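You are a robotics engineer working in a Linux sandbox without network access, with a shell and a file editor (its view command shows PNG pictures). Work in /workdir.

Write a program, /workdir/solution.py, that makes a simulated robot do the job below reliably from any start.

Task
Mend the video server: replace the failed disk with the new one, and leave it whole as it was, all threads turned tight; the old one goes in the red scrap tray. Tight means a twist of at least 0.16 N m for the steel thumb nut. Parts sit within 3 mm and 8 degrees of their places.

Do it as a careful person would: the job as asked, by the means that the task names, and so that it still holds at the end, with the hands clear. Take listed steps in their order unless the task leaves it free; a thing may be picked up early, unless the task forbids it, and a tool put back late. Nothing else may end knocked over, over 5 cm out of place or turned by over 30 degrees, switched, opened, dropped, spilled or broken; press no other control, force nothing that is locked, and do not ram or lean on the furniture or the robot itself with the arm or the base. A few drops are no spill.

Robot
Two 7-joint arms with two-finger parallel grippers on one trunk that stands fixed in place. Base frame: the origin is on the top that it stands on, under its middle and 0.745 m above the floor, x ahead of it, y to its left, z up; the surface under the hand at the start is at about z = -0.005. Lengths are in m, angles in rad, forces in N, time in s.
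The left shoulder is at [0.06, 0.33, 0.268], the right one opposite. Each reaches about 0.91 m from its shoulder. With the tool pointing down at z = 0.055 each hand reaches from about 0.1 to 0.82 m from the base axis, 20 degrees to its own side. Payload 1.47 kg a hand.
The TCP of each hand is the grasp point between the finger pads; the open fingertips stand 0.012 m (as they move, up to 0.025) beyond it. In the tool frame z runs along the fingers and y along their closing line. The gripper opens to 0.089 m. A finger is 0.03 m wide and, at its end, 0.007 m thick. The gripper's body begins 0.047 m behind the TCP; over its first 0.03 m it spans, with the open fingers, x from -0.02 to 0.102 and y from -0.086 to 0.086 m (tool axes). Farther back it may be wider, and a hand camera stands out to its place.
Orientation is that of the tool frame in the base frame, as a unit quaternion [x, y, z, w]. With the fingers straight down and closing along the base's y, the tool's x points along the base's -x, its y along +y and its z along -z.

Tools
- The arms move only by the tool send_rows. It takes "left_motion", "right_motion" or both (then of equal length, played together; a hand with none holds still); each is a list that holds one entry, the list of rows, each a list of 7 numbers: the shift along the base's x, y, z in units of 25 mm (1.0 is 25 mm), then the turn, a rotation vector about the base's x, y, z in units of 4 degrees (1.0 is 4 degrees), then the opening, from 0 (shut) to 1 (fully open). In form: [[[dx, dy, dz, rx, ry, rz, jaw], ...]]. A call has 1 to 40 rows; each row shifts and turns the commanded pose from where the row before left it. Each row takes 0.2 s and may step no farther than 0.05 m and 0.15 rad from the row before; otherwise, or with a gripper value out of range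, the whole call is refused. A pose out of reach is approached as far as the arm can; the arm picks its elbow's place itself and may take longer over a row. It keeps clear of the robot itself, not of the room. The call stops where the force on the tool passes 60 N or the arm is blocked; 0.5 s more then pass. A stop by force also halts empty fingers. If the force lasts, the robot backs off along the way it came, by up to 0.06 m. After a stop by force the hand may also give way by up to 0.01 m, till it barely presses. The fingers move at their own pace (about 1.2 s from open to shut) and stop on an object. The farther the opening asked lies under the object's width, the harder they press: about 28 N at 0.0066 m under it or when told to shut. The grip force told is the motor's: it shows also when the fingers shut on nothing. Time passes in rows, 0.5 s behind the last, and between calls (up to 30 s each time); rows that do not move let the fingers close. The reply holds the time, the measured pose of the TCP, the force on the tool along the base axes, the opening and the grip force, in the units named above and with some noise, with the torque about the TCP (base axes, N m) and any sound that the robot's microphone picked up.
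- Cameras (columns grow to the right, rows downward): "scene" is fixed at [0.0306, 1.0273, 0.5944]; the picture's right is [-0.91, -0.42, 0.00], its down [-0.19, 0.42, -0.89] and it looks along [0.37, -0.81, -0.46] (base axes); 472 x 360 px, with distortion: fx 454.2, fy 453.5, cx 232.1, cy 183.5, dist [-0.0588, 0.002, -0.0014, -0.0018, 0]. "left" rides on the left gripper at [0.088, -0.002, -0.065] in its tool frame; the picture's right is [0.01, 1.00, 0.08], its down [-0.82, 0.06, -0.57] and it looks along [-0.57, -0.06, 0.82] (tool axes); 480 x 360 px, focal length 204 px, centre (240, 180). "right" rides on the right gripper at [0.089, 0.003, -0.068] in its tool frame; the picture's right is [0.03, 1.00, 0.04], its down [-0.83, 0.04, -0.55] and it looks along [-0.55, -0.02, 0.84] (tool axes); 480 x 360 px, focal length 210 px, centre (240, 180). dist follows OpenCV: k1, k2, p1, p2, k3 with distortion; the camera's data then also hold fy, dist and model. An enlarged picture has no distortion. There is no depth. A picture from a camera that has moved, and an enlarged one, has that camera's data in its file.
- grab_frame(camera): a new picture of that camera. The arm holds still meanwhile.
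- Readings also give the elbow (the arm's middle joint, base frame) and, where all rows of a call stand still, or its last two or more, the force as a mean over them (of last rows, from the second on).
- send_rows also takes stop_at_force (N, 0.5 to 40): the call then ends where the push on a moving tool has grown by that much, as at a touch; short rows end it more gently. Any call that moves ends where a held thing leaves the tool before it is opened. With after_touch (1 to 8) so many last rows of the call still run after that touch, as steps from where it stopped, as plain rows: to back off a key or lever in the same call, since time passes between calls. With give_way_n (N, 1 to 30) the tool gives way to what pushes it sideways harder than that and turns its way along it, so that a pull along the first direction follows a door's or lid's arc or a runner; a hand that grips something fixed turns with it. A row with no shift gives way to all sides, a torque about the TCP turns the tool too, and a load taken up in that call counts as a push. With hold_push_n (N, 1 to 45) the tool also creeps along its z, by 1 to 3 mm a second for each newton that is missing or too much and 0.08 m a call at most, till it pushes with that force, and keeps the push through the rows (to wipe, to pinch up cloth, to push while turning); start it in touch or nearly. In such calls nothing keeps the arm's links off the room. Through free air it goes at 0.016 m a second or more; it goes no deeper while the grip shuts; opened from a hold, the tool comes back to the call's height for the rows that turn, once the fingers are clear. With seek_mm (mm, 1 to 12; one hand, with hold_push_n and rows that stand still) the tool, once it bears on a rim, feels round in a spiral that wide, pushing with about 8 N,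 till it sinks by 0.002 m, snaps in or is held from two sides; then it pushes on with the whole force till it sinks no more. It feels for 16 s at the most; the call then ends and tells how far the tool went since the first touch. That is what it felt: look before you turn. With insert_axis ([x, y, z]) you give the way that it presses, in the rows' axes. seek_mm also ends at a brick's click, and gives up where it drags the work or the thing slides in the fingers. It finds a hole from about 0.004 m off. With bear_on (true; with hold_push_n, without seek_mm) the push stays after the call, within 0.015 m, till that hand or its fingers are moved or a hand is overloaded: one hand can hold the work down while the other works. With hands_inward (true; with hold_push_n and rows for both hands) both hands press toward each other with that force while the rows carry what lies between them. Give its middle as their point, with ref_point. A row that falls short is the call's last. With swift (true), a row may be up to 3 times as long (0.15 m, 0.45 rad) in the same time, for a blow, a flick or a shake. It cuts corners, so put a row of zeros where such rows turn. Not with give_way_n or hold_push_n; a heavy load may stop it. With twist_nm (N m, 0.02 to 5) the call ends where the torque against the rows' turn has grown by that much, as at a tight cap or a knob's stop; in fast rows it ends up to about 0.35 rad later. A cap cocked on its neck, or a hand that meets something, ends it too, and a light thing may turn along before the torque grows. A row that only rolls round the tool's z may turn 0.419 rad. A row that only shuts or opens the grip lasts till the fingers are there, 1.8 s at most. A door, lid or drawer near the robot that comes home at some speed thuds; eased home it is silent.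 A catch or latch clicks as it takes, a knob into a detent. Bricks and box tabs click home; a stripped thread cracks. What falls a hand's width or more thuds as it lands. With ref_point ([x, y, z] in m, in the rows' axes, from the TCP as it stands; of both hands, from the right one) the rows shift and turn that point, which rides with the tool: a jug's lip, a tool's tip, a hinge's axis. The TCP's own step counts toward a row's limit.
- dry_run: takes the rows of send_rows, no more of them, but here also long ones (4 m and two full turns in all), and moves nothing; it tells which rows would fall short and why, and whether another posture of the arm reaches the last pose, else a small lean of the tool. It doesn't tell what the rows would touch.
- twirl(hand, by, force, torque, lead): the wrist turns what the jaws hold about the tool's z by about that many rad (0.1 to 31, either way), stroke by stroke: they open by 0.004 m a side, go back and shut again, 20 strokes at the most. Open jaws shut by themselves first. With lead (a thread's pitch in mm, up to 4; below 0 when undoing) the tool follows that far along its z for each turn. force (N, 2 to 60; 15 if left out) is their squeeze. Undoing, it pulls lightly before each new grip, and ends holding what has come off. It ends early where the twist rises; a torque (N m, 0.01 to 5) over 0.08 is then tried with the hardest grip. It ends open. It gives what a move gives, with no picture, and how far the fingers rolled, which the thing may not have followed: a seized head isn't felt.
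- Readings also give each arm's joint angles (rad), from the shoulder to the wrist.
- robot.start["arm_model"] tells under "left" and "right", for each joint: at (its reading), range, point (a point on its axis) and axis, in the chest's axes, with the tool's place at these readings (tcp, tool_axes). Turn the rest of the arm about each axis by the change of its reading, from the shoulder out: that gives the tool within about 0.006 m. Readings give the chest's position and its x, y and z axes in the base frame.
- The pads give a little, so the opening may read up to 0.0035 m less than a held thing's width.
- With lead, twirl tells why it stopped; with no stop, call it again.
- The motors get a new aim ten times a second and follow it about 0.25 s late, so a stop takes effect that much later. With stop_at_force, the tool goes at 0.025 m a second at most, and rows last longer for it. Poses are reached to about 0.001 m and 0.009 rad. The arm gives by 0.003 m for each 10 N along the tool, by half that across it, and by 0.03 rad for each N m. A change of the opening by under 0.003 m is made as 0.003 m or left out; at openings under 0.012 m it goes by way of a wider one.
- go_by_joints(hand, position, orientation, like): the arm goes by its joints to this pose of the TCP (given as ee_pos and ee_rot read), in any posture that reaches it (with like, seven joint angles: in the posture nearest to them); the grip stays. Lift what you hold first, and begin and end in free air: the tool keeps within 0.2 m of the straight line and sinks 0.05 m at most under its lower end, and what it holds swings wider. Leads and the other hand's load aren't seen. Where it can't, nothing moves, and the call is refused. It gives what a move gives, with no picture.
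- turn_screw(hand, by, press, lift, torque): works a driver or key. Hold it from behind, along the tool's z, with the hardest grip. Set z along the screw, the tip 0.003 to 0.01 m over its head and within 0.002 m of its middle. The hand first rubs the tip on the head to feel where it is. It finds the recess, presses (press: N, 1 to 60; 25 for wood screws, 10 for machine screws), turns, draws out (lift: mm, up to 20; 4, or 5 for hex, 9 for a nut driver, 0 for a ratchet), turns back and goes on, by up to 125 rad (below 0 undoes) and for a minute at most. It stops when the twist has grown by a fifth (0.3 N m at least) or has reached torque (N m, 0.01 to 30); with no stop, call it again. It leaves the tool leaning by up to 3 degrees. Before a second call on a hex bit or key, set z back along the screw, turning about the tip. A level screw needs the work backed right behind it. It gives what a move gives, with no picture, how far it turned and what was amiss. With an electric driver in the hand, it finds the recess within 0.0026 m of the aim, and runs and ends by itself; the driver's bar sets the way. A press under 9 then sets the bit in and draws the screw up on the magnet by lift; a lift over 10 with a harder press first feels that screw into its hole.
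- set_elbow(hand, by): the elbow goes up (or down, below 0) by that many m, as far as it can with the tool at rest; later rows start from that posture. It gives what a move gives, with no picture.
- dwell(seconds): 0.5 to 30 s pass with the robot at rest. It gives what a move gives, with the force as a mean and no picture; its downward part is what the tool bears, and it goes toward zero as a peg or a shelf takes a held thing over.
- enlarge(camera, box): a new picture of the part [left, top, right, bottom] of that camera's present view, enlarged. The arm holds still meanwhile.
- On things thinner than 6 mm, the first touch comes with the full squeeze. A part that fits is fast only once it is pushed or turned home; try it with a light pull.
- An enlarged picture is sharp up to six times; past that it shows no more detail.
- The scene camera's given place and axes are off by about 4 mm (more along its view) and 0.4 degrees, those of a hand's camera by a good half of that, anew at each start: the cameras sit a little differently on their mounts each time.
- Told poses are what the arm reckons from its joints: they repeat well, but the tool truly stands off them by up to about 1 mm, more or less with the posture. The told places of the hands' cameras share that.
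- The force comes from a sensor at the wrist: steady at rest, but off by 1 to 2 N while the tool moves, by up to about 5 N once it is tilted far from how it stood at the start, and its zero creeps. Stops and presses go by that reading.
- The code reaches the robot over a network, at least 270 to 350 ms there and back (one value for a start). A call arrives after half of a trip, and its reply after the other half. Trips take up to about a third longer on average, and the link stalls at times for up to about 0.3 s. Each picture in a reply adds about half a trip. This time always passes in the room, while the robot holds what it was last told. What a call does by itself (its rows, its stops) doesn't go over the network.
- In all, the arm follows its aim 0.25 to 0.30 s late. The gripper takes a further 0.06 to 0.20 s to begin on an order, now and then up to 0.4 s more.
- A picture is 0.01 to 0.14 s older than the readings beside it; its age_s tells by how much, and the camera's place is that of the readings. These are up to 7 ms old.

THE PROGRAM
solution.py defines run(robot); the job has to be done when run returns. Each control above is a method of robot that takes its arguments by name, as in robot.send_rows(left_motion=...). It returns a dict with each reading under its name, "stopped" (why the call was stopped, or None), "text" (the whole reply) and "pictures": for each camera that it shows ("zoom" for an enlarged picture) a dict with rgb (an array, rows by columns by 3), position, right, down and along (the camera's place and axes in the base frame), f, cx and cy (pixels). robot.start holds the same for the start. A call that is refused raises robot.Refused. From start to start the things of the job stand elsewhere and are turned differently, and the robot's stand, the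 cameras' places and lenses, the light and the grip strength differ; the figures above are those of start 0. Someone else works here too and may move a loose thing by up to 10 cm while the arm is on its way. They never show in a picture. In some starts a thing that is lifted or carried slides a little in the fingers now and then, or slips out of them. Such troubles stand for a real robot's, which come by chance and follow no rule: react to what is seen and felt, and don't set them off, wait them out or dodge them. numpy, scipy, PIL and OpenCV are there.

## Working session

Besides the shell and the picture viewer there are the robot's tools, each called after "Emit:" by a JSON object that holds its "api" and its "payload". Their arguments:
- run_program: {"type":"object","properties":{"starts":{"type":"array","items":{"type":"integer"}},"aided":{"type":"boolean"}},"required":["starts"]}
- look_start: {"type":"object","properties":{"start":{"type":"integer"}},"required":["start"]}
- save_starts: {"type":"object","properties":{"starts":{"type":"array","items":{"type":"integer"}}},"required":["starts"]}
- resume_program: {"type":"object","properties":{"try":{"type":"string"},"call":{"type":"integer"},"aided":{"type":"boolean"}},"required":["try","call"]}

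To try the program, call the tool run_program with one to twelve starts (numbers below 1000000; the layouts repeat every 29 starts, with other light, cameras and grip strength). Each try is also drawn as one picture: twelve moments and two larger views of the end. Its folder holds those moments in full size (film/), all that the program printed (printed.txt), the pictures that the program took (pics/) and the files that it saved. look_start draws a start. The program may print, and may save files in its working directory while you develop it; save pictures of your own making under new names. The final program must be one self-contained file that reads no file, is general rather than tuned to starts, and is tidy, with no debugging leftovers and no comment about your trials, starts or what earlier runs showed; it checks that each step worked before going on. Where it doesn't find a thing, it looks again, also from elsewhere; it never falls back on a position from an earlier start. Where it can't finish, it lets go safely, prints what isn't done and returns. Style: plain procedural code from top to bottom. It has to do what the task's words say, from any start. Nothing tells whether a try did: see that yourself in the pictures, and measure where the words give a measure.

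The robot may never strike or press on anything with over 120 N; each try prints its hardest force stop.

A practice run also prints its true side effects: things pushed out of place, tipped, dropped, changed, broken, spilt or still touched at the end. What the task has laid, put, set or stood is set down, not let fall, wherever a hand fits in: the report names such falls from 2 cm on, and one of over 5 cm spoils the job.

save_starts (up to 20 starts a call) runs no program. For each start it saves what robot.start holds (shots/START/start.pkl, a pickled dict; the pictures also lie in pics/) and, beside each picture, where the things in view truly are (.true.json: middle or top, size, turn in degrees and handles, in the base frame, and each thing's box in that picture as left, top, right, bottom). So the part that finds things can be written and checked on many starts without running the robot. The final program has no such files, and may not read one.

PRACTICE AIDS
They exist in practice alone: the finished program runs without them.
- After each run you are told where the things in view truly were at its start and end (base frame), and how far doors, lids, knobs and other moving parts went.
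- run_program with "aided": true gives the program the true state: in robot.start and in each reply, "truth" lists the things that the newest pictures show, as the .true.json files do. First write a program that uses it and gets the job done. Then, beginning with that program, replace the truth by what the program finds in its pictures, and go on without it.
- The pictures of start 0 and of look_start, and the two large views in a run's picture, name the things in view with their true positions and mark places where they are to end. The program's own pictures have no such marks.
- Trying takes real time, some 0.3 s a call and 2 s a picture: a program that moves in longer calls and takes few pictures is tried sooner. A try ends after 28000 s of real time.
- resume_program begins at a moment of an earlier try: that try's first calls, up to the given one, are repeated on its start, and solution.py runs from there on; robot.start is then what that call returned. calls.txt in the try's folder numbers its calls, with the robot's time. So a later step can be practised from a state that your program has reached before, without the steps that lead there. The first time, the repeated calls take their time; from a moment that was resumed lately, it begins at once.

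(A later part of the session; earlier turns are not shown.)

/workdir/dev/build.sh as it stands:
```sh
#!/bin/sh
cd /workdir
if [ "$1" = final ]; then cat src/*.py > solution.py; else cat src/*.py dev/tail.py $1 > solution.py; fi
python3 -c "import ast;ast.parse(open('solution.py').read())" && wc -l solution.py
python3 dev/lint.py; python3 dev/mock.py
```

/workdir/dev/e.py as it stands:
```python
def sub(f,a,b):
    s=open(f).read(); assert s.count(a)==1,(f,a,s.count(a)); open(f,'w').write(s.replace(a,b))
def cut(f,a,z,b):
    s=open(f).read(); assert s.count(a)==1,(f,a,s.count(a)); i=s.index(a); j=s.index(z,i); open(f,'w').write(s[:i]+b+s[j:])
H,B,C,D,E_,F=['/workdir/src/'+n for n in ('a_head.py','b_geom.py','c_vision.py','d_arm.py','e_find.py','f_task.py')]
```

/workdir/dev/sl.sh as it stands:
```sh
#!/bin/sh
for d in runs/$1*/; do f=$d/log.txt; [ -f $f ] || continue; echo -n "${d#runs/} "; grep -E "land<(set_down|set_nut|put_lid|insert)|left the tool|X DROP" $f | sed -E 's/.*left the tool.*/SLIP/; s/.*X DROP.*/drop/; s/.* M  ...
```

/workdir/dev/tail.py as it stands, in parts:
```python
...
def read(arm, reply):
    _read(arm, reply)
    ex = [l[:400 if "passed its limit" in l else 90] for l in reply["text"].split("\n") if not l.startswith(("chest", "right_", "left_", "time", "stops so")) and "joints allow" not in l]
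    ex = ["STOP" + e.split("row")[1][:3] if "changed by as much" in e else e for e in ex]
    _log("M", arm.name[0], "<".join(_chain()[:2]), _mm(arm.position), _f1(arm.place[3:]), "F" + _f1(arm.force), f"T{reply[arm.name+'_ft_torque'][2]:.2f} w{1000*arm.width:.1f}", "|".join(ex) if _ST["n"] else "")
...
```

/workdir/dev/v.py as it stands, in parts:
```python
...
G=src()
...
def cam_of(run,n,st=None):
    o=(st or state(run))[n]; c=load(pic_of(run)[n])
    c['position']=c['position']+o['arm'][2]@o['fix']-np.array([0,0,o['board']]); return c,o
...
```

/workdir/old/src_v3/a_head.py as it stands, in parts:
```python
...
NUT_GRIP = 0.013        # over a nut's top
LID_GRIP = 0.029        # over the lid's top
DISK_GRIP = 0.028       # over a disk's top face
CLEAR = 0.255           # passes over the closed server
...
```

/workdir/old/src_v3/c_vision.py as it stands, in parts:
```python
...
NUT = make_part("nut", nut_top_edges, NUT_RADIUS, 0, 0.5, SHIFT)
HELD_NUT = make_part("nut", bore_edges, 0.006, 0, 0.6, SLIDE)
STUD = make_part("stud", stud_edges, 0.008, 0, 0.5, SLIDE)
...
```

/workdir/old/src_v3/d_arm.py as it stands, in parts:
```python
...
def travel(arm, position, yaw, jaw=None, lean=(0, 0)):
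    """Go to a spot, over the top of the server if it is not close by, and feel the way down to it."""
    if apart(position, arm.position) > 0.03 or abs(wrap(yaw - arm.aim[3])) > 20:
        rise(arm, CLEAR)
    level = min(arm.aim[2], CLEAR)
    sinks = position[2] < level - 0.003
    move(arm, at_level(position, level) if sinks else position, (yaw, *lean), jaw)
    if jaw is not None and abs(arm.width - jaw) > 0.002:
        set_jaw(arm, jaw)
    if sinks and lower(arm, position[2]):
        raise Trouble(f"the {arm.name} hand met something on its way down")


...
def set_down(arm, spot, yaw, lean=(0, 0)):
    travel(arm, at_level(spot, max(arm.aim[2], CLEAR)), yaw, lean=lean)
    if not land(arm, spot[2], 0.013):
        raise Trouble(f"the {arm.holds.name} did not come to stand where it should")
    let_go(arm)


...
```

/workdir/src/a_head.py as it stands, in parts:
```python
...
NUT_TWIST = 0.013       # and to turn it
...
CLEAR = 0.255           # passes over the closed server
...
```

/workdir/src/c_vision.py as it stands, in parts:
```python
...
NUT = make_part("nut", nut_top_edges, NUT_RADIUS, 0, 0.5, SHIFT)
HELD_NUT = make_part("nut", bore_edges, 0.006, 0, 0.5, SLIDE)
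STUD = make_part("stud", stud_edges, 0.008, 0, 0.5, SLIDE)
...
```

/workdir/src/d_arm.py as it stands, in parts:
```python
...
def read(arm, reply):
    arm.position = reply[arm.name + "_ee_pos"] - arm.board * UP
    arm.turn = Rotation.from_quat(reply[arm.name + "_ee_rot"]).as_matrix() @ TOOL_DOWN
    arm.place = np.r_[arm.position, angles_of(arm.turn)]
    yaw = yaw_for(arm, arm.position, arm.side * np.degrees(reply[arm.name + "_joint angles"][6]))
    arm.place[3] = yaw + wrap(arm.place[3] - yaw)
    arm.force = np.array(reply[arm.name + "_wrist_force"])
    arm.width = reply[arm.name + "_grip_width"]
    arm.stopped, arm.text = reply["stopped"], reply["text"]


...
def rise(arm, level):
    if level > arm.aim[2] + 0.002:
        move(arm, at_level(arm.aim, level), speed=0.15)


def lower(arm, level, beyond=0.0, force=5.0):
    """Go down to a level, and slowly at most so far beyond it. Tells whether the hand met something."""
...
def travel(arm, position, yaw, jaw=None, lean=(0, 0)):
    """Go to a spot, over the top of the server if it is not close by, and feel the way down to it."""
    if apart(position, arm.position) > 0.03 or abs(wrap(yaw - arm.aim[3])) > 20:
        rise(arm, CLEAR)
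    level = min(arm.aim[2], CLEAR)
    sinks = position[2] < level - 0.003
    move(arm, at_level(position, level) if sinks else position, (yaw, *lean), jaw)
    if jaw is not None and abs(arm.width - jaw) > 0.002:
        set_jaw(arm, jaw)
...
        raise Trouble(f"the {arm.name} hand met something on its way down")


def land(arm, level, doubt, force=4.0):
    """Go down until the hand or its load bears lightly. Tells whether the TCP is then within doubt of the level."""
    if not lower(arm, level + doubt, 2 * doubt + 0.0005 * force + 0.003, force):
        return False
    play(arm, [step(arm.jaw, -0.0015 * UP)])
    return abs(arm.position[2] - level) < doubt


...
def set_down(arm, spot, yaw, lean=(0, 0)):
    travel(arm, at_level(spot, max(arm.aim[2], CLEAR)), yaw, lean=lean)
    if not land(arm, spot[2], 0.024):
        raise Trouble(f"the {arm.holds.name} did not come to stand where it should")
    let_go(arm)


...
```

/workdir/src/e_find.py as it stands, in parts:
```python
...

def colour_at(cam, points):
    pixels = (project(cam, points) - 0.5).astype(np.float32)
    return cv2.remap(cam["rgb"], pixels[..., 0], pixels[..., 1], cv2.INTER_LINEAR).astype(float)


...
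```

View /workdir/dev/s.png

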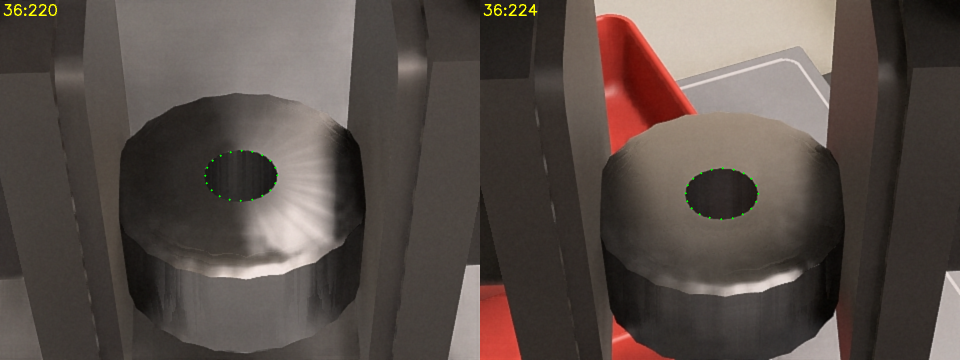

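```bash
cd /workdir && python3 - <<'E'
exec(open('dev/e.py').read())
s=open(D).read()
if "land(arm, spot[2], 0.013)" in s:
    sub(D,"land(arm, spot[2], 0.013)","land(arm, spot[2], 0.024)")
    sub(H,"LID_GRIP = 0.029 ","LID_GRIP = 0.027 ")
    sub(H,"DISK_GRIP = 0.028 ","DISK_GRIP = 0.027 ")
    sub(C,"bore_edges, 0.006, 0, 0.6,","bore_edges, 0.006, 0, 0.5,")
    sub(D,"    if sinks and lower(arm, position[2]):\n","    if sinks and lower(arm, position[2]) and arm.position[2] > position[2] + 0.003:\n")
    sub('dev/tail.py','ex = [l[:90] for','ex = [l[:400 if "passed its limit" in l else 90] for')
E
grep -n "_GRIP =\|TRIES =" src/a_head.py; sh dev/build.sh
```

```text
17:TRIES = 8
60:NUT_GRIP = 0.0095       # over a nut's top, to carry it
62:LID_GRIP = 0.027        # over the lid's top
63:DISK_GRIP = 0.027       # over a disk's top face
1220 solution.py
unused: []
long lines: []
mock: 220 calls 565s: The server is mended.
mock faults ok
```

Emit:
{"api": "run_program", "payload": {"starts": [100,102,103,104,105,106,107,108,110,111,112,113]}}

```text
start 100: the program ran to its end; ended at 954 s after 335 calls; force stops 0; side effects: none; picture: runs/027_start100/film.png
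truly, at the start (base frame, m): server lid middle [0.34, 0.094, 0.205], turned -85.0 degrees; new disk middle [0.356, -0.096, 0.092], turned 95.0 degrees; steel thumb nut middle [0.332, 0.187, 0.204], turned -85.0 degrees; steel thumb nut middle [0.348, 0.0, 0.204], turned -85.0 degrees; red scrap tray top [0.386, -0.221, 0.012], turned 91.0 degrees; video server middle [0.34, 0.094, 0.107], turned -85.0 degrees; green kitting board middle [0.525, 0.109, 0.737], turned -85.0 degrees; steel power box middle [0.525, 0.109, 0.775], turned -85.0 degrees; terminal block middle [0.408, 0.3, 0.75], turned -85.0 degrees; relay middle [0.433, -0.114, 0.752], turned -85.0 degrees; red scrap tray middle [0.386, -0.221, 0.026], turned 91.0 degrees; brass thumb nut middle [0.438, -0.184, 0.746], turned -85.0 degrees; terminal block middle [0.405, 0.337, 0.75], turned -85.0 degrees; terminal block middle [0.402, 0.374, 0.75], turned -85.0 degrees; grey kitting board middle [0.34, 0.094, 0.023], turned -85.0 degrees; terminal block middle [0.399, 0.411, 0.75], turned -85.0 degrees
truly, at the end (base frame, m): server lid middle [0.34, 0.095, 0.205], turned -85.0 degrees; steel thumb nut middle [0.332, 0.188, 0.204], turned 150.0 degrees; steel thumb nut middle [0.348, 0.001, 0.204], turned -7.0 degrees; failed disk middle [0.386, -0.22, 0.096], turned -89.0 degrees; red scrap tray top [0.386, -0.221, 0.012], turned 91.0 degrees; red scrap tray middle [0.386, -0.221, 0.026], turned 91.0 degrees; server leaflet middle [0.605, 0.442, 0.13], turned -83.0 degrees; teal t-shirt middle [0.574, -0.495, 0.043], its own corners (two of the hem, then the upper outer ends) [[0.584, -0.623, 0.004], [0.55, -0.485, 0.003], [0.708, -0.583, 0.003], [0.519, -0.575, 0.003]], the middle of its top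 edge [0.594, -0.36, 0.006], 13% lying open; terminal block middle [0.393, 0.484, 0.75], turned -85.0 degrees; terminal block middle [0.396, 0.447, 0.75], turned -85.0 degrees; terminal block middle [0.399, 0.411, 0.75], turned -85.0 degrees; terminal block middle [0.402, 0.374, 0.75], turned -85.0 degrees; terminal block middle [0.405, 0.337, 0.75], turned -85.0 degrees; grey tote middle [0.594, -0.492, 0.044], turned 5.0 degrees
The server is mended.

start 102: the program ran to its end; ended at 931 s after 303 calls; force stops 0; side effects: none; picture: runs/027_start102/film.png
truly, at the start (base frame, m): server lid middle [0.354, 0.074, 0.204], turned -89.0 degrees; new disk middle [0.329, -0.109, 0.091], turned 85.0 degrees; steel thumb nut middle [0.352, 0.168, 0.203], turned -89.0 degrees; steel thumb nut middle [0.355, -0.02, 0.203], turned -89.0 degrees; red scrap tray top [0.315, -0.253, 0.011], turned 85.0 degrees; video server middle [0.354, 0.074, 0.106], turned -89.0 degrees; grey kitting board middle [0.347, 0.08, 0.022], turned -95.0 degrees
truly, at the end (base frame, m): server lid middle [0.353, 0.073, 0.204], turned -89.0 degrees; steel thumb nut middle [0.352, 0.168, 0.203], turned -26.0 degrees; steel thumb nut middle [0.355, -0.02, 0.203], turned -131.0 degrees; failed disk middle [0.314, -0.252, 0.095], turned -95.0 degrees; red scrap tray top [0.315, -0.253, 0.011], turned 85.0 degrees; red scrap tray middle [0.315, -0.253, 0.025], turned 85.0 degrees; teal t-shirt middle [0.473, -0.54, 0.042], its own corners (two of the hem, then the upper outer ends) [[0.46, -0.668, 0.002], [0.451, -0.526, 0.002], [0.589, -0.651, 0.002], [0.405, -0.61, 0.002]], the middle of its top edge [0.517, -0.411, 0.005], 13% lying open; grey tote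 middle [0.494, -0.541, 0.043], turned -5.0 degrees; server leaflet middle [0.659, 0.33, 0.129], turned -94.0 degrees
The server is mended.

start 103: the program ran to its end; ended at 862 s after 310 calls; force stops 0; side effects: none; picture: runs/027_start103/film.png
truly, at the start (base frame, m): server lid middle [0.372, 0.143, 0.204], turned -81.0 degrees; new disk middle [0.395, -0.068, 0.091], turned 96.0 degrees; steel thumb nut middle [0.358, 0.236, 0.203], turned -81.0 degrees; steel thumb nut middle [0.387, 0.05, 0.203], turned -81.0 degrees; red scrap tray top [0.423, -0.19, 0.011], turned 86.0 degrees; green kitting board middle [0.558, 0.141, 0.736], turned -84.0 degrees; video server middle [0.372, 0.143, 0.106], turned -81.0 degrees
truly, at the end (base frame, m): server lid middle [0.373, 0.143, 0.204], turned -82.0 degrees; steel thumb nut middle [0.359, 0.236, 0.203], turned -11.0 degrees; failed disk middle [0.423, -0.175, 0.096], turned -94.0 degrees; red scrap tray top [0.423, -0.19, 0.011], turned 86.0 degrees; red scrap tray middle [0.423, -0.19, 0.026], turned 86.0 degrees; server leaflet middle [0.628, 0.471, 0.13], turned -87.0 degrees; video server middle [0.373, 0.143, 0.106], turned -81.0 degrees; terminal block middle [0.42, 0.476, 0.749], turned -84.0 degrees; terminal block middle [0.416, 0.513, 0.749], turned -84.0 degrees; teal t-shirt middle [0.624, -0.461, 0.042], its own corners (two of the hem, then the upper outer ends) [[0.637, -0.589, 0.003], [0.6, -0.452, 0.002], [0.761, -0.545, 0.002], [0.572, -0.543, 0.002]], the middle of its top edge [0.641, -0.325, 0.005], 13% lying open
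The server is mended.

start 104: the program ran to its end; ended at 976 s after 332 calls; force stops 0; side effects: none; picture: runs/027_start104/film.png
truly, at the start (base frame, m): server lid middle [0.295, 0.066, 0.199], turned -89.0 degrees; new disk middle [0.299, -0.124, 0.087], turned 91.0 degrees; steel thumb nut middle [0.293, 0.16, 0.198], turned -89.0 degrees; steel thumb nut middle [0.297, -0.028, 0.198], turned -89.0 degrees; red scrap tray top [0.302, -0.269, 0.006], turned 91.0 degrees; video server middle [0.295, 0.066, 0.102], turned -89.0 degrees; red scrap tray middle [0.302, -0.269, 0.021], turned 91.0 degrees; grey kitting board middle [0.295, 0.066, 0.017], turned -89.0 degrees; brass thumb nut middle [0.376, -0.218, 0.74], turned -89.0 degrees; relay middle [0.374, -0.148, 0.746], turned -89.0 degrees; green kitting board middle [0.48, 0.07, 0.732], turned -89.0 degrees; server leaflet middle [0.578, 0.383, 0.125], turned -91.0 degrees; steel power box middle [0.48, 0.07, 0.77], turned -89.0 degrees; terminal block middle [0.375, 0.268, 0.745], turned -89.0 degrees; terminal block middle [0.375, 0.305, 0.745], turned -89.0 degrees
truly, at the end (base frame, m): server lid middle [0.295, 0.067, 0.199], turned -89.0 degrees; steel thumb nut middle [0.293, 0.16, 0.198], turned -61.0 degrees; steel thumb nut middle [0.297, -0.028, 0.198], turned -49.0 degrees; failed disk middle [0.302, -0.269, 0.091], turned -89.0 degrees; red scrap tray top [0.302, -0.269, 0.006], turned 91.0 degrees; red scrap tray middle [0.302, -0.269, 0.021], turned 91.0 degrees; server leaflet middle [0.578, 0.383, 0.125], turned -91.0 degrees; teal t-shirt middle [0.492, -0.535, 0.037], its own corners (two of the hem, then the upper outer ends) [[0.494,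 -0.664, -0.002], [0.469, -0.524, -0.002], [0.621, -0.632, -0.003], [0.433, -0.613, -0.003]], the middle of its top edge [0.521, -0.402, 0.001], 13% lying open; terminal block middle [0.371, 0.453, 0.745], turned -89.0 degrees; grey tote middle [0.513, -0.535, 0.038], turned 1.0 degrees; terminal block middle [0.372, 0.416, 0.745], turned -89.0 degrees; terminal block middle [0.373, 0.379, 0.745], turned -89.0 degrees; brass thumb nut middle [0.376, -0.218, 0.74], turned -89.0 degrees; terminal block middle [0.374, 0.342, 0.745], turned -89.0 degrees
screwing on the right nut: the right nut slid in the fingers
The server is mended.

start 105: the program ran to its end; ended at 929 s after 320 calls; force stops 0; side effects: none; picture: runs/027_start105/film.png
truly, at the start (base frame, m): server lid middle [0.297, 0.167, 0.198], turned -85.0 degrees; new disk middle [0.313, -0.009, 0.086], turned 94.0 degrees; steel thumb nut middle [0.289, 0.261, 0.197], turned -73.0 degrees; steel thumb nut middle [0.305, 0.073, 0.197], turned -85.0 degrees; red scrap tray top [0.323, -0.154, 0.005], turned 94.0 degrees; green kitting board middle [0.484, 0.193, 0.731], turned -86.0 degrees; teal t-shirt middle [0.525, -0.411, 0.036], its own corners (two of the hem, then the upper outer ends) [[0.533, -0.539, -0.003], [0.502, -0.401, -0.004], [0.658, -0.501, -0.004], [0.47, -0.491, -0.004]], the middle of its top edge [0.548, -0.276, 0.0], 13% lying open; video server middle [0.297, 0.167, 0.101], turned -85.0 degrees; red scrap tray middle [0.323, -0.154, 0.019], turned 94.0 degrees; grey tote middle [0.546, -0.409, 0.034], turned 4.0 degrees
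truly, at the end (base frame, m): server lid middle [0.297, 0.168, 0.198], turned -85.0 degrees; steel thumb nut middle [0.289, 0.261, 0.197], turned 3.0 degrees; steel thumb nut middle [0.305, 0.074, 0.197], turned -23.0 degrees; failed disk middle [0.32, -0.152, 0.09], turned -86.0 degrees; red scrap tray top [0.323, -0.154, 0.005], turned 94.0 degrees; server leaflet middle [0.568, 0.535, 0.124], turned -88.0 degrees; teal t-shirt middle [0.525, -0.411, 0.036], its own corners (two of the hem, then the upper outer ends) [[0.533, -0.539, -0.003], [0.502, -0.401, -0.004], [0.658, -0.501, -0.004], [0.47, -0.491, -0.004]], the middle of its top edge [0.548, -0.276, 0.0], 13% lying open; red scrap tray middle [0.323, -0.154, 0.019], turned 94.0 degrees; grey tote middle [0.546, -0.409, 0.034], turned 4.0 degrees; video server middle [0.297, 0.167, 0.101], turned -85.0 degrees
taking off the lid: the lid slipped out of the fingers
The server is mended.

start 106: the program ran to its end; ended at 910 s after 315 calls; force stops 0; side effects: none; picture: runs/027_start106/film.png
truly, at the start (base frame, m): server lid middle [0.342, 0.134, 0.2], turned -83.0 degrees; new disk middle [0.338, -0.064, 0.087], turned 91.0 degrees; steel thumb nut middle [0.331, 0.228, 0.199], turned -83.0 degrees; steel thumb nut middle [0.354, 0.041, 0.199], turned -83.0 degrees; red scrap tray top [0.338, -0.217, 0.007], turned 90.0 degrees; video server middle [0.342, 0.134, 0.102], turned -83.0 degrees; red scrap tray middle [0.338, -0.217, 0.02], turned 90.0 degrees; grey kitting board middle [0.336, 0.126, 0.018], turned -89.0 degrees
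truly, at the end (base frame, m): server lid middle [0.343, 0.136, 0.2], turned -83.0 degrees; steel thumb nut middle [0.331, 0.228, 0.199], turned -17.0 degrees; steel thumb nut middle [0.354, 0.041, 0.199], turned -13.0 degrees; failed disk middle [0.337, -0.218, 0.091], turned -90.0 degrees; red scrap tray top [0.338, -0.217, 0.007], turned 90.0 degrees; red scrap tray middle [0.338, -0.217, 0.02], turned 90.0 degrees; teal t-shirt middle [0.528, -0.477, 0.037], its own corners (two of the hem, then the upper outer ends) [[0.529, -0.605, -0.002], [0.505, -0.465, -0.002], [0.656, -0.574, -0.002], [0.468, -0.553, -0.002]], the middle of its top edge [0.558, -0.344, 0.001], 13% lying open; server leaflet middle [0.617, 0.427, 0.125], turned -91.0 degrees; grey tote middle [0.549, -0.476, 0.036], turned 1.0 degrees; video server middle [0.343, 0.135, 0.102], turned -83.0 degrees
The server is mended.

start 107: the program ran to its end; ended at 944 s after 303 calls; force stops 0; side effects: none; picture: runs/027_start107/film.png
truly, at the start (base frame, m): server lid middle [0.325, 0.134, 0.206], turned -88.0 degrees; new disk middle [0.316, -0.055, 0.093], turned 92.0 degrees; steel thumb nut middle [0.322, 0.228, 0.205], turned -88.0 degrees; steel thumb nut middle [0.328, 0.04, 0.205], turned -88.0 degrees; red scrap tray top [0.327, -0.212, 0.013], turned 95.0 degrees; video server middle [0.325, 0.134, 0.108], turned -88.0 degrees; red scrap tray middle [0.327, -0.212, 0.027], turned 95.0 degrees; grey kitting board middle [0.308, 0.135, 0.024], turned -88.0 degrees
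truly, at the end (base frame, m): server lid middle [0.326, 0.135, 0.206], turned -88.0 degrees; steel thumb nut middle [0.322, 0.228, 0.205], turned -24.0 degrees; steel thumb nut middle [0.328, 0.04, 0.205], turned -14.0 degrees; failed disk middle [0.327, -0.211, 0.097], turned -86.0 degrees; red scrap tray top [0.327, -0.212, 0.013], turned 95.0 degrees; red scrap tray middle [0.327, -0.212, 0.027], turned 95.0 degrees; server leaflet middle [0.58, 0.515, 0.131], turned -85.0 degrees; teal t-shirt middle [0.517, -0.463, 0.044], its own corners (two of the hem, then the upper outer ends) [[0.521, -0.591, 0.004], [0.493, -0.452, 0.004], [0.647, -0.557, 0.004], [0.459, -0.541, 0.004]], the middle of its top edge [0.543, -0.329, 0.007], 13% lying open; grey tote middle [0.537, -0.461, 0.045], turned 2.0 degrees; video server middle [0.325, 0.134, 0.108], turned -88.0 degrees
The server is mended.

start 108: the program ran to its end; ended at 927 s after 300 calls; force stops 0; side effects: none; picture: runs/027_start108/film.png
truly, at the start (base frame, m): server lid middle [0.295, 0.098, 0.205], turned -89.0 degrees; new disk middle [0.297, -0.092, 0.092], turned 91.0 degrees; steel thumb nut middle [0.294, 0.192, 0.204], turned -89.0 degrees; steel thumb nut middle [0.296, 0.004, 0.204], turned -89.0 degrees; red scrap tray top [0.306, -0.229, 0.012], turned -96.0 degrees; video server middle [0.295, 0.098, 0.107], turned -89.0 degrees; terminal block middle [0.378, 0.298, 0.75], turned -89.0 degrees; green kitting board middle [0.48, 0.099, 0.737], turned -89.0 degrees; steel power box middle [0.48, 0.099, 0.775], turned -89.0 degrees; red scrap tray middle [0.306, -0.229, 0.026], turned -96.0 degrees; terminal block middle [0.378, 0.335, 0.75], turned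 -89.0 degrees; terminal block middle [0.378, 0.372, 0.75], turned -89.0 degrees; grey kitting board middle [0.295, 0.098, 0.023], turned -89.0 degrees; terminal block middle [0.377, 0.409, 0.75], turned -89.0 degrees; terminal block middle [0.377, 0.446, 0.75], turned -89.0 degrees
truly, at the end (base frame, m): server lid middle [0.296, 0.098, 0.205], turned -90.0 degrees; steel thumb nut middle [0.295, 0.192, 0.204], turned -20.0 degrees; steel thumb nut middle [0.296, 0.004, 0.204], turned -18.0 degrees; failed disk middle [0.306, -0.23, 0.096], turned -95.0 degrees; red scrap tray top [0.306, -0.229, 0.012], turned -96.0 degrees; red scrap tray middle [0.306, -0.229, 0.026], turned -96.0 degrees; server leaflet middle [0.585, 0.466, 0.13], turned -88.0 degrees; teal t-shirt middle [0.485, -0.506, 0.043], its own corners (two of the hem, then the upper outer ends) [[0.486, -0.635, 0.003], [0.462, -0.495, 0.003], [0.613, -0.604, 0.003], [0.425, -0.582, 0.003]], the middle of its top edge [0.516, -0.373, 0.006], 13% lying open; grey tote middle [0.506, -0.505, 0.042], turned 1.0 degrees; terminal block middle [0.377, 0.483, 0.75], turned -89.0 degrees; terminal block middle [0.377, 0.446, 0.75], turned -89.0 degrees; terminal block middle [0.377, 0.409, 0.75], turned -89.0 degrees; terminal block middle [0.378, 0.372, 0.75], turned -89.0 degrees; terminal block middle [0.378, 0.335, 0.75], turned -89.0 degrees
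The server is mended.

start 110: the program ran to its end; ended at 882 s after 305 calls; force stops 0; side effects: none; picture: runs/027_start110/film.png
truly, at the start (base frame, m): server lid middle [0.345, 0.051, 0.2], turned -94.0 degrees; new disk middle [0.333, -0.138, 0.087], turned 86.0 degrees; steel thumb nut middle [0.352, 0.145, 0.199], turned -94.0 degrees; steel thumb nut middle [0.339, -0.043, 0.199], turned -94.0 degrees; red scrap tray top [0.337, -0.286, 0.007], turned 76.0 degrees; terminal block middle [0.443, 0.245, 0.745], turned -94.0 degrees; relay middle [0.406, -0.168, 0.747], turned -94.0 degrees; brass thumb nut middle [0.402, -0.238, 0.741], turned -94.0 degrees; terminal block middle [0.446, 0.282, 0.745], turned -94.0 degrees; steel power box middle [0.53, 0.039, 0.77], turned -94.0 degrees; green kitting board middle [0.53, 0.039, 0.732], turned -94.0 degrees; video server middle [0.345, 0.051, 0.102], turned -94.0 degrees; terminal block middle [0.448, 0.319, 0.745], turned -94.0 degrees; red scrap tray middle [0.337, -0.286, 0.021], turned 76.0 degrees; terminal block middle [0.451, 0.356, 0.745], turned -94.0 degrees; terminal block middle [0.453, 0.393, 0.745], turned -94.0 degrees
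truly, at the end (base frame, m): server lid middle [0.345, 0.052, 0.2], turned -94.0 degrees; steel thumb nut middle [0.352, 0.145, 0.199], turned -46.0 degrees; steel thumb nut middle [0.339, -0.043, 0.199], turned -23.0 degrees; failed disk middle [0.336, -0.284, 0.091], turned -104.0 degrees; red scrap tray top [0.337, -0.286, 0.007], turned 76.0 degrees; red scrap tray middle [0.337, -0.286, 0.021], turned 76.0 degrees; teal t-shirt middle [0.49, -0.565, 0.038], its own corners (two of the hem, then the upper outer ends) [[0.481, -0.694, -0.001], [0.468, -0.552, -0.002], [0.61, -0.673, -0.002], [0.424, -0.637, -0.002]], the middle of its top edge [0.53, -0.435, 0.001], 13% lying open; brass thumb nut middle [0.402, -0.238, 0.741], turned -94.0 degrees; grey tote middle [0.51, -0.566, 0.041], turned -4.0 degrees; server leaflet middle [0.655, 0.347, 0.125], turned -96.0 degrees; terminal block middle [0.456, 0.43, 0.745], turned -94.0 degrees; terminal block middle [0.453, 0.393, 0.745], turned -94.0 degrees
The server is mended.

start 111: the program ran to its end; ended at 883 s after 304 calls; force stops 0; side effects: none; picture: runs/027_start111/film.png
truly, at the start (base frame, m): server lid middle [0.34, 0.123, 0.203], turned -87.0 degrees; new disk middle [0.327, -0.071, 0.091], turned 89.0 degrees; steel thumb nut middle [0.335, 0.217, 0.202], turned -87.0 degrees; steel thumb nut middle [0.344, 0.03, 0.202], turned -87.0 degrees; red scrap tray top [0.323, -0.206, 0.01], turned 93.0 degrees; video server middle [0.34, 0.123, 0.106], turned -87.0 degrees; grey kitting board middle [0.332, 0.119, 0.021], turned -91.0 degrees; red scrap tray middle [0.323, -0.206, 0.022], turned 93.0 degrees
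truly, at the end (base frame, m): server lid middle [0.339, 0.124, 0.203], turned -87.0 degrees; steel thumb nut middle [0.335, 0.218, 0.202], turned -25.0 degrees; steel thumb nut middle [0.344, 0.03, 0.202], turned -18.0 degrees; failed disk middle [0.325, -0.205, 0.094], turned -87.0 degrees; red scrap tray top [0.323, -0.206, 0.01], turned 93.0 degrees; red scrap tray middle [0.323, -0.206, 0.022], turned 93.0 degrees; teal t-shirt middle [0.501, -0.491, 0.041], its own corners (two of the hem, then the upper outer ends) [[0.497, -0.619, 0.001], [0.479, -0.478, 0.001], [0.625, -0.593, 0.001], [0.439, -0.565, 0.001]], the middle of its top edge [0.536, -0.359, 0.004], 13% lying open; server leaflet middle [0.621, 0.416, 0.129], turned -90.0 degrees; grey tote middle [0.522, -0.491, 0.038], turned -1.0 degrees; video server middle [0.34, 0.124, 0.105], turned -87.0 degrees
The server is mended.

start 112: the program ran to its end; ended at 869 s after 308 calls; force stops 0; side effects: none; picture: runs/027_start112/film.png
truly, at the start (base frame, m): server lid middle [0.367, 0.072, 0.207], turned -94.0 degrees; new disk middle [0.349, -0.097, 0.094], turned 85.0 degrees; steel thumb nut middle [0.374, 0.166, 0.206], turned -94.0 degrees; steel thumb nut middle [0.361, -0.021, 0.206], turned -94.0 degrees; red scrap tray top [0.337, -0.242, 0.014], turned 85.0 degrees; relay middle [0.422, -0.128, 0.754], turned -95.0 degrees; brass thumb nut middle [0.416, -0.198, 0.748], turned -95.0 degrees; video server middle [0.367, 0.072, 0.109], turned -94.0 degrees; battery strap middle [0.49, -0.209, 0.752], turned -95.0 degrees; green kitting board middle [0.549, 0.077, 0.739], turned -95.0 degrees; steel power box middle [0.549, 0.077, 0.777], turned -95.0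 degrees; grey kitting board middle [0.364, 0.092, 0.025], turned -95.0 degrees; red scrap tray middle [0.337, -0.242, 0.026], turned 85.0 degrees
truly, at the end (base frame, m): server lid middle [0.366, 0.074, 0.207], turned -94.0 degrees; steel thumb nut middle [0.373, 0.166, 0.206], turned -23.0 degrees; steel thumb nut middle [0.361, -0.021, 0.206], turned -23.0 degrees; failed disk middle [0.337, -0.241, 0.098], turned -95.0 degrees; red scrap tray top [0.337, -0.242, 0.013], turned 85.0 degrees; red scrap tray middle [0.337, -0.242, 0.026], turned 85.0 degrees; teal t-shirt middle [0.499, -0.526, 0.044], its own corners (two of the hem, then the upper outer ends) [[0.488, -0.654, 0.005], [0.477, -0.513, 0.005], [0.617, -0.635, 0.005], [0.432, -0.597, 0.005]], the middle of its top edge [0.541, -0.397, 0.008], 13% lying open; grey tote middle [0.52, -0.527, 0.043], turned -5.0 degrees; brass thumb nut middle [0.416, -0.198, 0.748], turned -95.0 degrees
The server is mended.

start 113: the program ran to its end; ended at 890 s after 312 calls; force stops 0; side effects: none; picture: runs/027_start113/film.png
truly, at the start (base frame, m): server lid middle [0.376, 0.094, 0.205], turned -94.0 degrees; new disk middle [0.342, -0.087, 0.092], turned 85.0 degrees; steel thumb nut middle [0.383, 0.187, 0.204], turned -94.0 degrees; steel thumb nut middle [0.37, 0.0, 0.204], turned -94.0 degrees; red scrap tray top [0.341, -0.23, 0.012], turned 87.0 degrees; video server middle [0.376, 0.094, 0.107], turned -94.0 degrees; red scrap tray middle [0.341, -0.23, 0.025], turned 87.0 degrees
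truly, at the end (base frame, m): server lid middle [0.376, 0.094, 0.204], turned -94.0 degrees; steel thumb nut middle [0.383, 0.188, 0.203], turned -28.0 degrees; steel thumb nut middle [0.37, 0.0, 0.203], turned -17.0 degrees; failed disk middle [0.341, -0.231, 0.096], turned -94.0 degrees; red scrap tray top [0.341, -0.23, 0.012], turned 87.0 degrees; red scrap tray middle [0.341, -0.23, 0.025], turned 87.0 degrees; teal t-shirt middle [0.487, -0.518, 0.042], its own corners (two of the hem, then the upper outer ends) [[0.474, -0.646, 0.003], [0.465, -0.504, 0.003], [0.603, -0.628, 0.002], [0.419, -0.587, 0.002]], the middle of its top edge [0.531, -0.389, 0.006], 13% lying open; grey tote middle [0.507, -0.519, 0.039], turned -5.0 degrees; server leaflet middle [0.672, 0.405, 0.13], turned -96.0 degrees
The server is mended.
```

```bash
cd /workdir && sh dev/sl.sh 027; for d in runs/027*/; do echo -n "${d#runs/} "; grep -E "M . screw_nut_tight" $d/log.txt | sed -E 's/.*(rose to the torque).*/OK/; s/.* M .*/no/' | tr '\n' ' '; grep -c "snap" $d/log.txt | tr '\n' ' '; grep "R feel_level" $d/log.txt | tail -n +5 | awk '{printf "%s ",$5}'; grep "R tray_in" $d/log.txt | awk '{printf "%s ",$5}'; echo; done; grep -E "M . screw_nut_tight" runs/027_start100/log.txt | cut -c1-260
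```

```text
027_start100/ 23:25.2 23:25.2 14:30.5 12:179.0 12:186.9 14:215.2 23:219.5 24:29.4 23:219.7 
027_start102/ 23:25.2 23:25.4 14:28.3 12:182.4 12:186.7 14:214.8 23:219.1 23:219.8 
027_start103/ 23:24.9 23:25.3 14:38.4 12:179.2 12:187.5 14:216.8 23:219.9 24:220.1 
027_start104/ 23:24.8 23:25.3 14:29.6 11:178.9 11:187.1 14:223.3 23:216.2 24:220.1 23:222.0 23:219.2 
027_start105/ 23:25.0 22:25.1 SLIP 13:31.2 12:177.8 12:193.9 13:216.3 23:219.6 23:219.4 
027_start106/ 23:25.2 23:25.5 14:29.0 12:187.1 12:187.0 14:216.6 23:222.3 23:220.0 23:219.9 
027_start107/ 23:25.3 23:25.2 14:30.2 12:179.1 12:187.3 14:215.9 23:219.9 23:219.9 
027_start108/ 23:25.1 23:25.1 13:30.0 12:178.7 12:187.2 13:215.6 23:219.2 23:219.6 
027_start110/ 23:24.9 22:25.2 13:33.7 11:178.0 11:186.8 13:216.1 23:219.5 23:219.3 
027_start111/ 23:25.3 23:25.1 13:30.1 12:177.7 12:291.2 12:187.1 13:215.4 23:219.2 23:221.1 
027_start112/ 23:25.4 23:25.2 14:30.9 12:178.8 12:187.3 14:216.8 23:219.7 23:220.0 
027_start113/ 23:25.4 23:25.4 14:29.4 12:179.4 12:187.0 14:215.8 23:219.9 23:219.7 
027_start100/ OK OK 1 0.1815 0.1689 0.1813 0.2040 0.2041 (385.7,-219.3,4.0) (385.2,-219.8,4.0) 
027_start102/ no OK OK 1 0.1814 0.1687 0.1812 0.2043 0.2038 (314.9,-252.3,4.0) (314.8,-252.6,4.0) (315.1,-252.0,4.0) 
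027_start103/ OK OK 1 0.1812 0.1689 0.1812 0.2039 0.2036 (423.8,-174.0,4.0) (422.4,-191.1,4.0) 
027_start104/ OK OK 1 0.1813 0.1690 0.1812 0.2036 0.2038 (302.0,-268.6,4.0) (301.9,-268.3,4.0) 
027_start105/ OK OK 1 0.1816 0.1690 0.1815 0.2039 0.2039 (320.9,-151.1,4.0) (319.0,-152.7,4.0) 
027_start106/ OK OK 1 0.1815 0.1691 0.1814 0.2042 0.2038 (337.1,-217.1,4.0) (338.1,-217.6,4.0) (336.1,-218.1,4.0) 
027_start107/ OK no OK 1 0.1813 0.1692 0.1814 0.2037 0.2039 (327.9,-210.1,4.0) (328.3,-210.4,4.0) 
027_start108/ OK OK 1 0.1813 0.1690 0.1815 0.2039 0.2038 (306.6,-229.8,4.0) (306.3,-230.0,4.0) 
027_start110/ OK OK 1 0.1814 0.1685 0.1812 0.2040 0.2041 (335.8,-283.9,4.0) (335.1,-283.9,4.0) 
027_start111/ OK OK 1 0.1815 0.1691 0.1811 0.2039 0.2037 (324.8,-206.1,4.0) (324.7,-205.7,4.0) 
027_start112/ OK OK 1 0.1812 0.1692 0.1812 0.2042 0.2041 (337.3,-240.8,4.0) (337.3,-240.6,4.0) 
027_start113/ OK OK 1 0.1812 0.1689 0.1810 0.2040 0.2040 (341.7,-230.6,4.0) (341.5,-230.5,4.0) 
248  688 M l screw_nut_tight<put_nut_on (347.2,0.4,216.8) (67.3,0.2,0.3) F(0.4,0.0,0.2) T0.01 w36.3 fingers rolled: 2.688|strokes: 3|stopped: the twist at the wrist rose to the torque asked for
325  932 M l screw_nut_tight<put_nut_on (331.4,187.4,216.1) (14.3,0.7,0.8) F(0.3,0.0,-0.2) T0.00 w36.3 fingers rolled: 7.121|strokes: 5|stopped: the twist at the wrist rose to the torque asked for
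```

```bash
cd /workdir && grep -hE "M . screw_nut_tight" runs/027_start102/log.txt runs/027_start107/log.txt | cut -c45-260; n=$(grep "R tray_in" runs/027_start103/log.txt | awk '{print $1}' | tr '\n' ','); echo $n; python3 dev/v.py 103:${n%,}
```

```text
.2,-19.8,216.7) (45.3,-0.4,-1.0) F(0.4,-0.1,0.2) T0.01 w35.6 fingers rolled: 14.992|strokes: 6
.3,-20.1,215.2) (154.9,1.1,-0.0) F(0.3,0.1,0.3) T0.00 w35.2 fingers rolled: 1.082|strokes: 3|stopped: the twist at the wrist rose to the torque asked for
.2,168.0,214.6) (17.0,1.8,0.3) F(0.2,-0.3,0.0) T0.00 w36.3 fingers rolled: 6.964|strokes: 5|stopped: the twist at the wrist rose to the torque asked for
.6,39.8,214.3) (89.8,-0.6,-0.1) F(-0.8,-0.1,-1.5) T0.01 w35.9 fingers rolled: 7.069|strokes: 6|stopped: the twist at the wrist rose to the torque asked for
.5,228.4,217.6) (80.8,-0.5,-0.7) F(-1.1,-0.2,-1.0) T0.00 w36.4 fingers rolled: 7.959|strokes: 8
.2,227.9,217.4) (76.9,-0.5,-0.4) F(-0.8,-0.1,-1.0) T0.01 w35.6 fingers rolled: 0.017|strokes: 2|stopped: the twist at the wrist rose to the torque asked for
124,150,
```

View /workdir/dev/s.png

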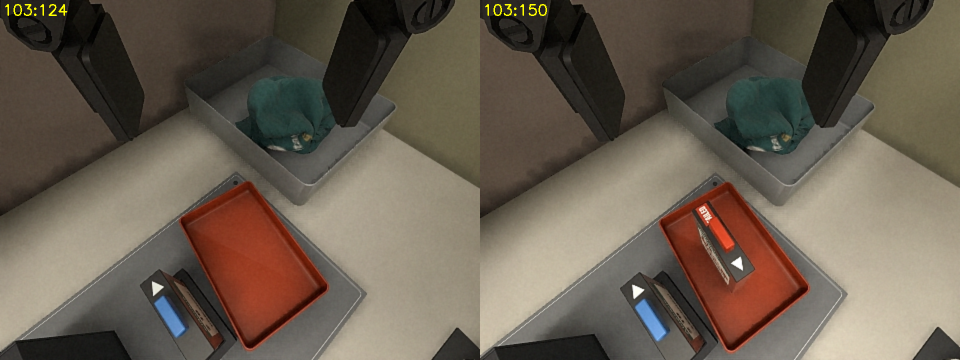

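```bash
cd /workdir && cat dev/v.py | head -40; grep -hE "M . screw_nut_tight" runs/02[2-7]*/log.txt | sed -E 's/.*on \([-0-9.]*,[-0-9.]*,([-0-9.]*)\).*rolled: ([0-9.]*).*/\1 \2/' | python3 -c "
import sys,numpy as np
a=np.loadtxt(sys.stdin); print(len(a)); print(np.percentile(a[:,0],[0,5,25,50,75,95,100])); print(np.percentile(a[:,1],[0,5,25,50,75,95,100]))"
```

```text
# v.py run n1 n2 ... : draw logged fits on pictures
import sys; sys.path.insert(0,'dev')
from u import *
G=src()
def state(run):
    """per call number: camera fix, board, arm turn"""
    fix={'l':np.zeros(3),'r':np.zeros(3)}; board={'l':0.005,'r':0.005}; last=None; out={}
    for l in open(run+'/log.txt'):
        w=l.split()
        if len(w)<4 or not w[0].isdigit(): continue
        n=int(w[0]); v=[np.array(eval(x)) for x in re.findall(r'\([-0-9.,]+\)',l)]
        if w[2]=='M': last=(w[3],v[0]/1000,G['turned'](*v[1]))
        if w[2]=='R' and w[3]=='calibrate': fix[w[4][0]]=v[0]/1000; board[w[4][0]]=float(w[-1])/1000
        if last:
            o=out.setdefault(n,dict(arm=last,fix=fix[last[0]].copy(),board=board[last[0]],fits=[],truth=[]))
            if w[2]=='V': o['fits'].append((w[3],(v[0]/1000,G['turned'](*v[2])),v[3],v[1]/1000))
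            if w[2]=='TRUTH': o['truth'].append(l.split('TRUTH ')[1].strip())
    return out
def pic_of(run):
    ns=[int(l.split()[0]) for l in open(run+'/calls.txt') if l.split()[3:4] in (['grab_frame'],['enlarge'])]
    fs=sorted((f for f in glob.glob(run+'/pics/*.png') if '/000_' not in f),key=lambda f:int(f.split('/')[-1].split('_')[0]))
    return dict(zip(ns,fs))
def cam_of(run,n,st=None):
    o=(st or state(run))[n]; c=load(pic_of(run)[n])
    c['position']=c['position']+o['arm'][2]@o['fix']-np.array([0,0,o['board']]); return c,o
def rundir(s): return s if s.startswith('runs') else sorted(glob.glob(f'runs/*_start{s}'))[-1]
if __name__=='__main__':
    ims=[]
    for a in sys.argv[1:]:
        s,ns=a.split(':'); run=rundir(s); st=state(run)
        for n in map(int,ns.split(',')):
            c,o=cam_of(run,n,st)
            ims.append(draw(G,c,[(G[m if m.endswith('edges') else 'open_server_edges'],p) for m,p,_,_ in o['fits'][-1:]],label=f'{s}:{n}',size=(480,360)))
    sheet(ims,min(3,len(ims)))
81
[213.3 214.5 216.5 217.1 217.7 219.7 220.6]
[ 0.017  0.017  2.705  3.107  7.173 11.641 14.992]
```

```bash
cd /workdir && cat > dev/t1.py <<'E'
import sys; sys.path.insert(0,'dev')
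from v import *
ims=[]
for run in sorted(glob.glob('runs/02[67]*')):
    L=[l for l in open(run+'/log.txt') if 'R tray_in' in l]
    if not L: continue
    n=int(L[0].split()[0]); cam,o=cam_of(run,n); centre=o['arm'][1]
    t=G['tray_in'](cam,centre,0.32)
    grid=np.arange(-0.16,0.16,0.002); off=np.dstack([*np.meshgrid(grid,grid),np.zeros((160,160))])
    rgb=G['colour_at'](cam,G['at_level'](t[0],0.034)+off); r,g,b=rgb.transpose(2,0,1)
    ratio=(r-10)/(np.maximum(g,b)+1e-3)
    print(run[5:],(1000*t[0][:2]).round(0),round(G['angles_of'](t[1])[0]),np.percentile(ratio[60:100,50:110],[2,50]).round(2))
    im=np.vstack([rgb,np.repeat(np.clip((ratio-1)*110,0,255)[...,None],3,2)]).astype(np.uint8); ims.append(im)
ims=ims[-16:]
cv2.imwrite('dev/s.png',np.vstack([np.hstack(ims[:8]),np.hstack(ims[8:])])[...,::-1])
E
python3 dev/t1.py
```

```text
026_start14 [ 376. -232.] 1 [2.68 2.82]
026_start22 [ 400. -224.] 9 [2.5  2.59]
026_start27 [ 310. -284.] 0 [1.8  2.02]
026_start29 [ 373. -236.] 6 [1.92 2.03]
026_start30 [ 342. -198.] -2 [1.85 1.92]
026_start32 [ 365. -268.] 5 [2.61 2.73]
026_start33 [ 364. -169.] 7 [2.1  2.23]
026_start34 [ 398. -163.] 1 [2.58 2.77]
026_start35 [ 346. -245.] 1 [2.25 2.34]
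026_start36 [ 311. -347.] 0 [2.2  2.39]
026_start7 [ 312. -347.] 0 [2.33 2.53]
027_start100 [ 386. -219.] 1 [2.18 2.3 ]
027_start102 [ 315. -252.] -5 [1.98 2.08]
027_start103 [ 424. -175.] -4 [2.2  2.35]
027_start104 [ 303. -269.] 0 [2.29 2.42]
027_start105 [ 321. -151.] 4 [2.44 2.57]
027_start106 [ 338. -216.] 0 [1.84 1.91]
027_start107 [ 328. -210.] 4 [2.54 2.68]
027_start108 [ 307. -230.] -6 [1.65 1.88]
027_start110 [ 336. -284.] -13 [2.09 2.2 ]
027_start111 [ 325. -206.] 3 [2.52 2.64]
027_start112 [ 337. -240.] -5 [1.99 2.07]
027_start113 [ 342. -231.] -4 [2.17 2.3 ]
```

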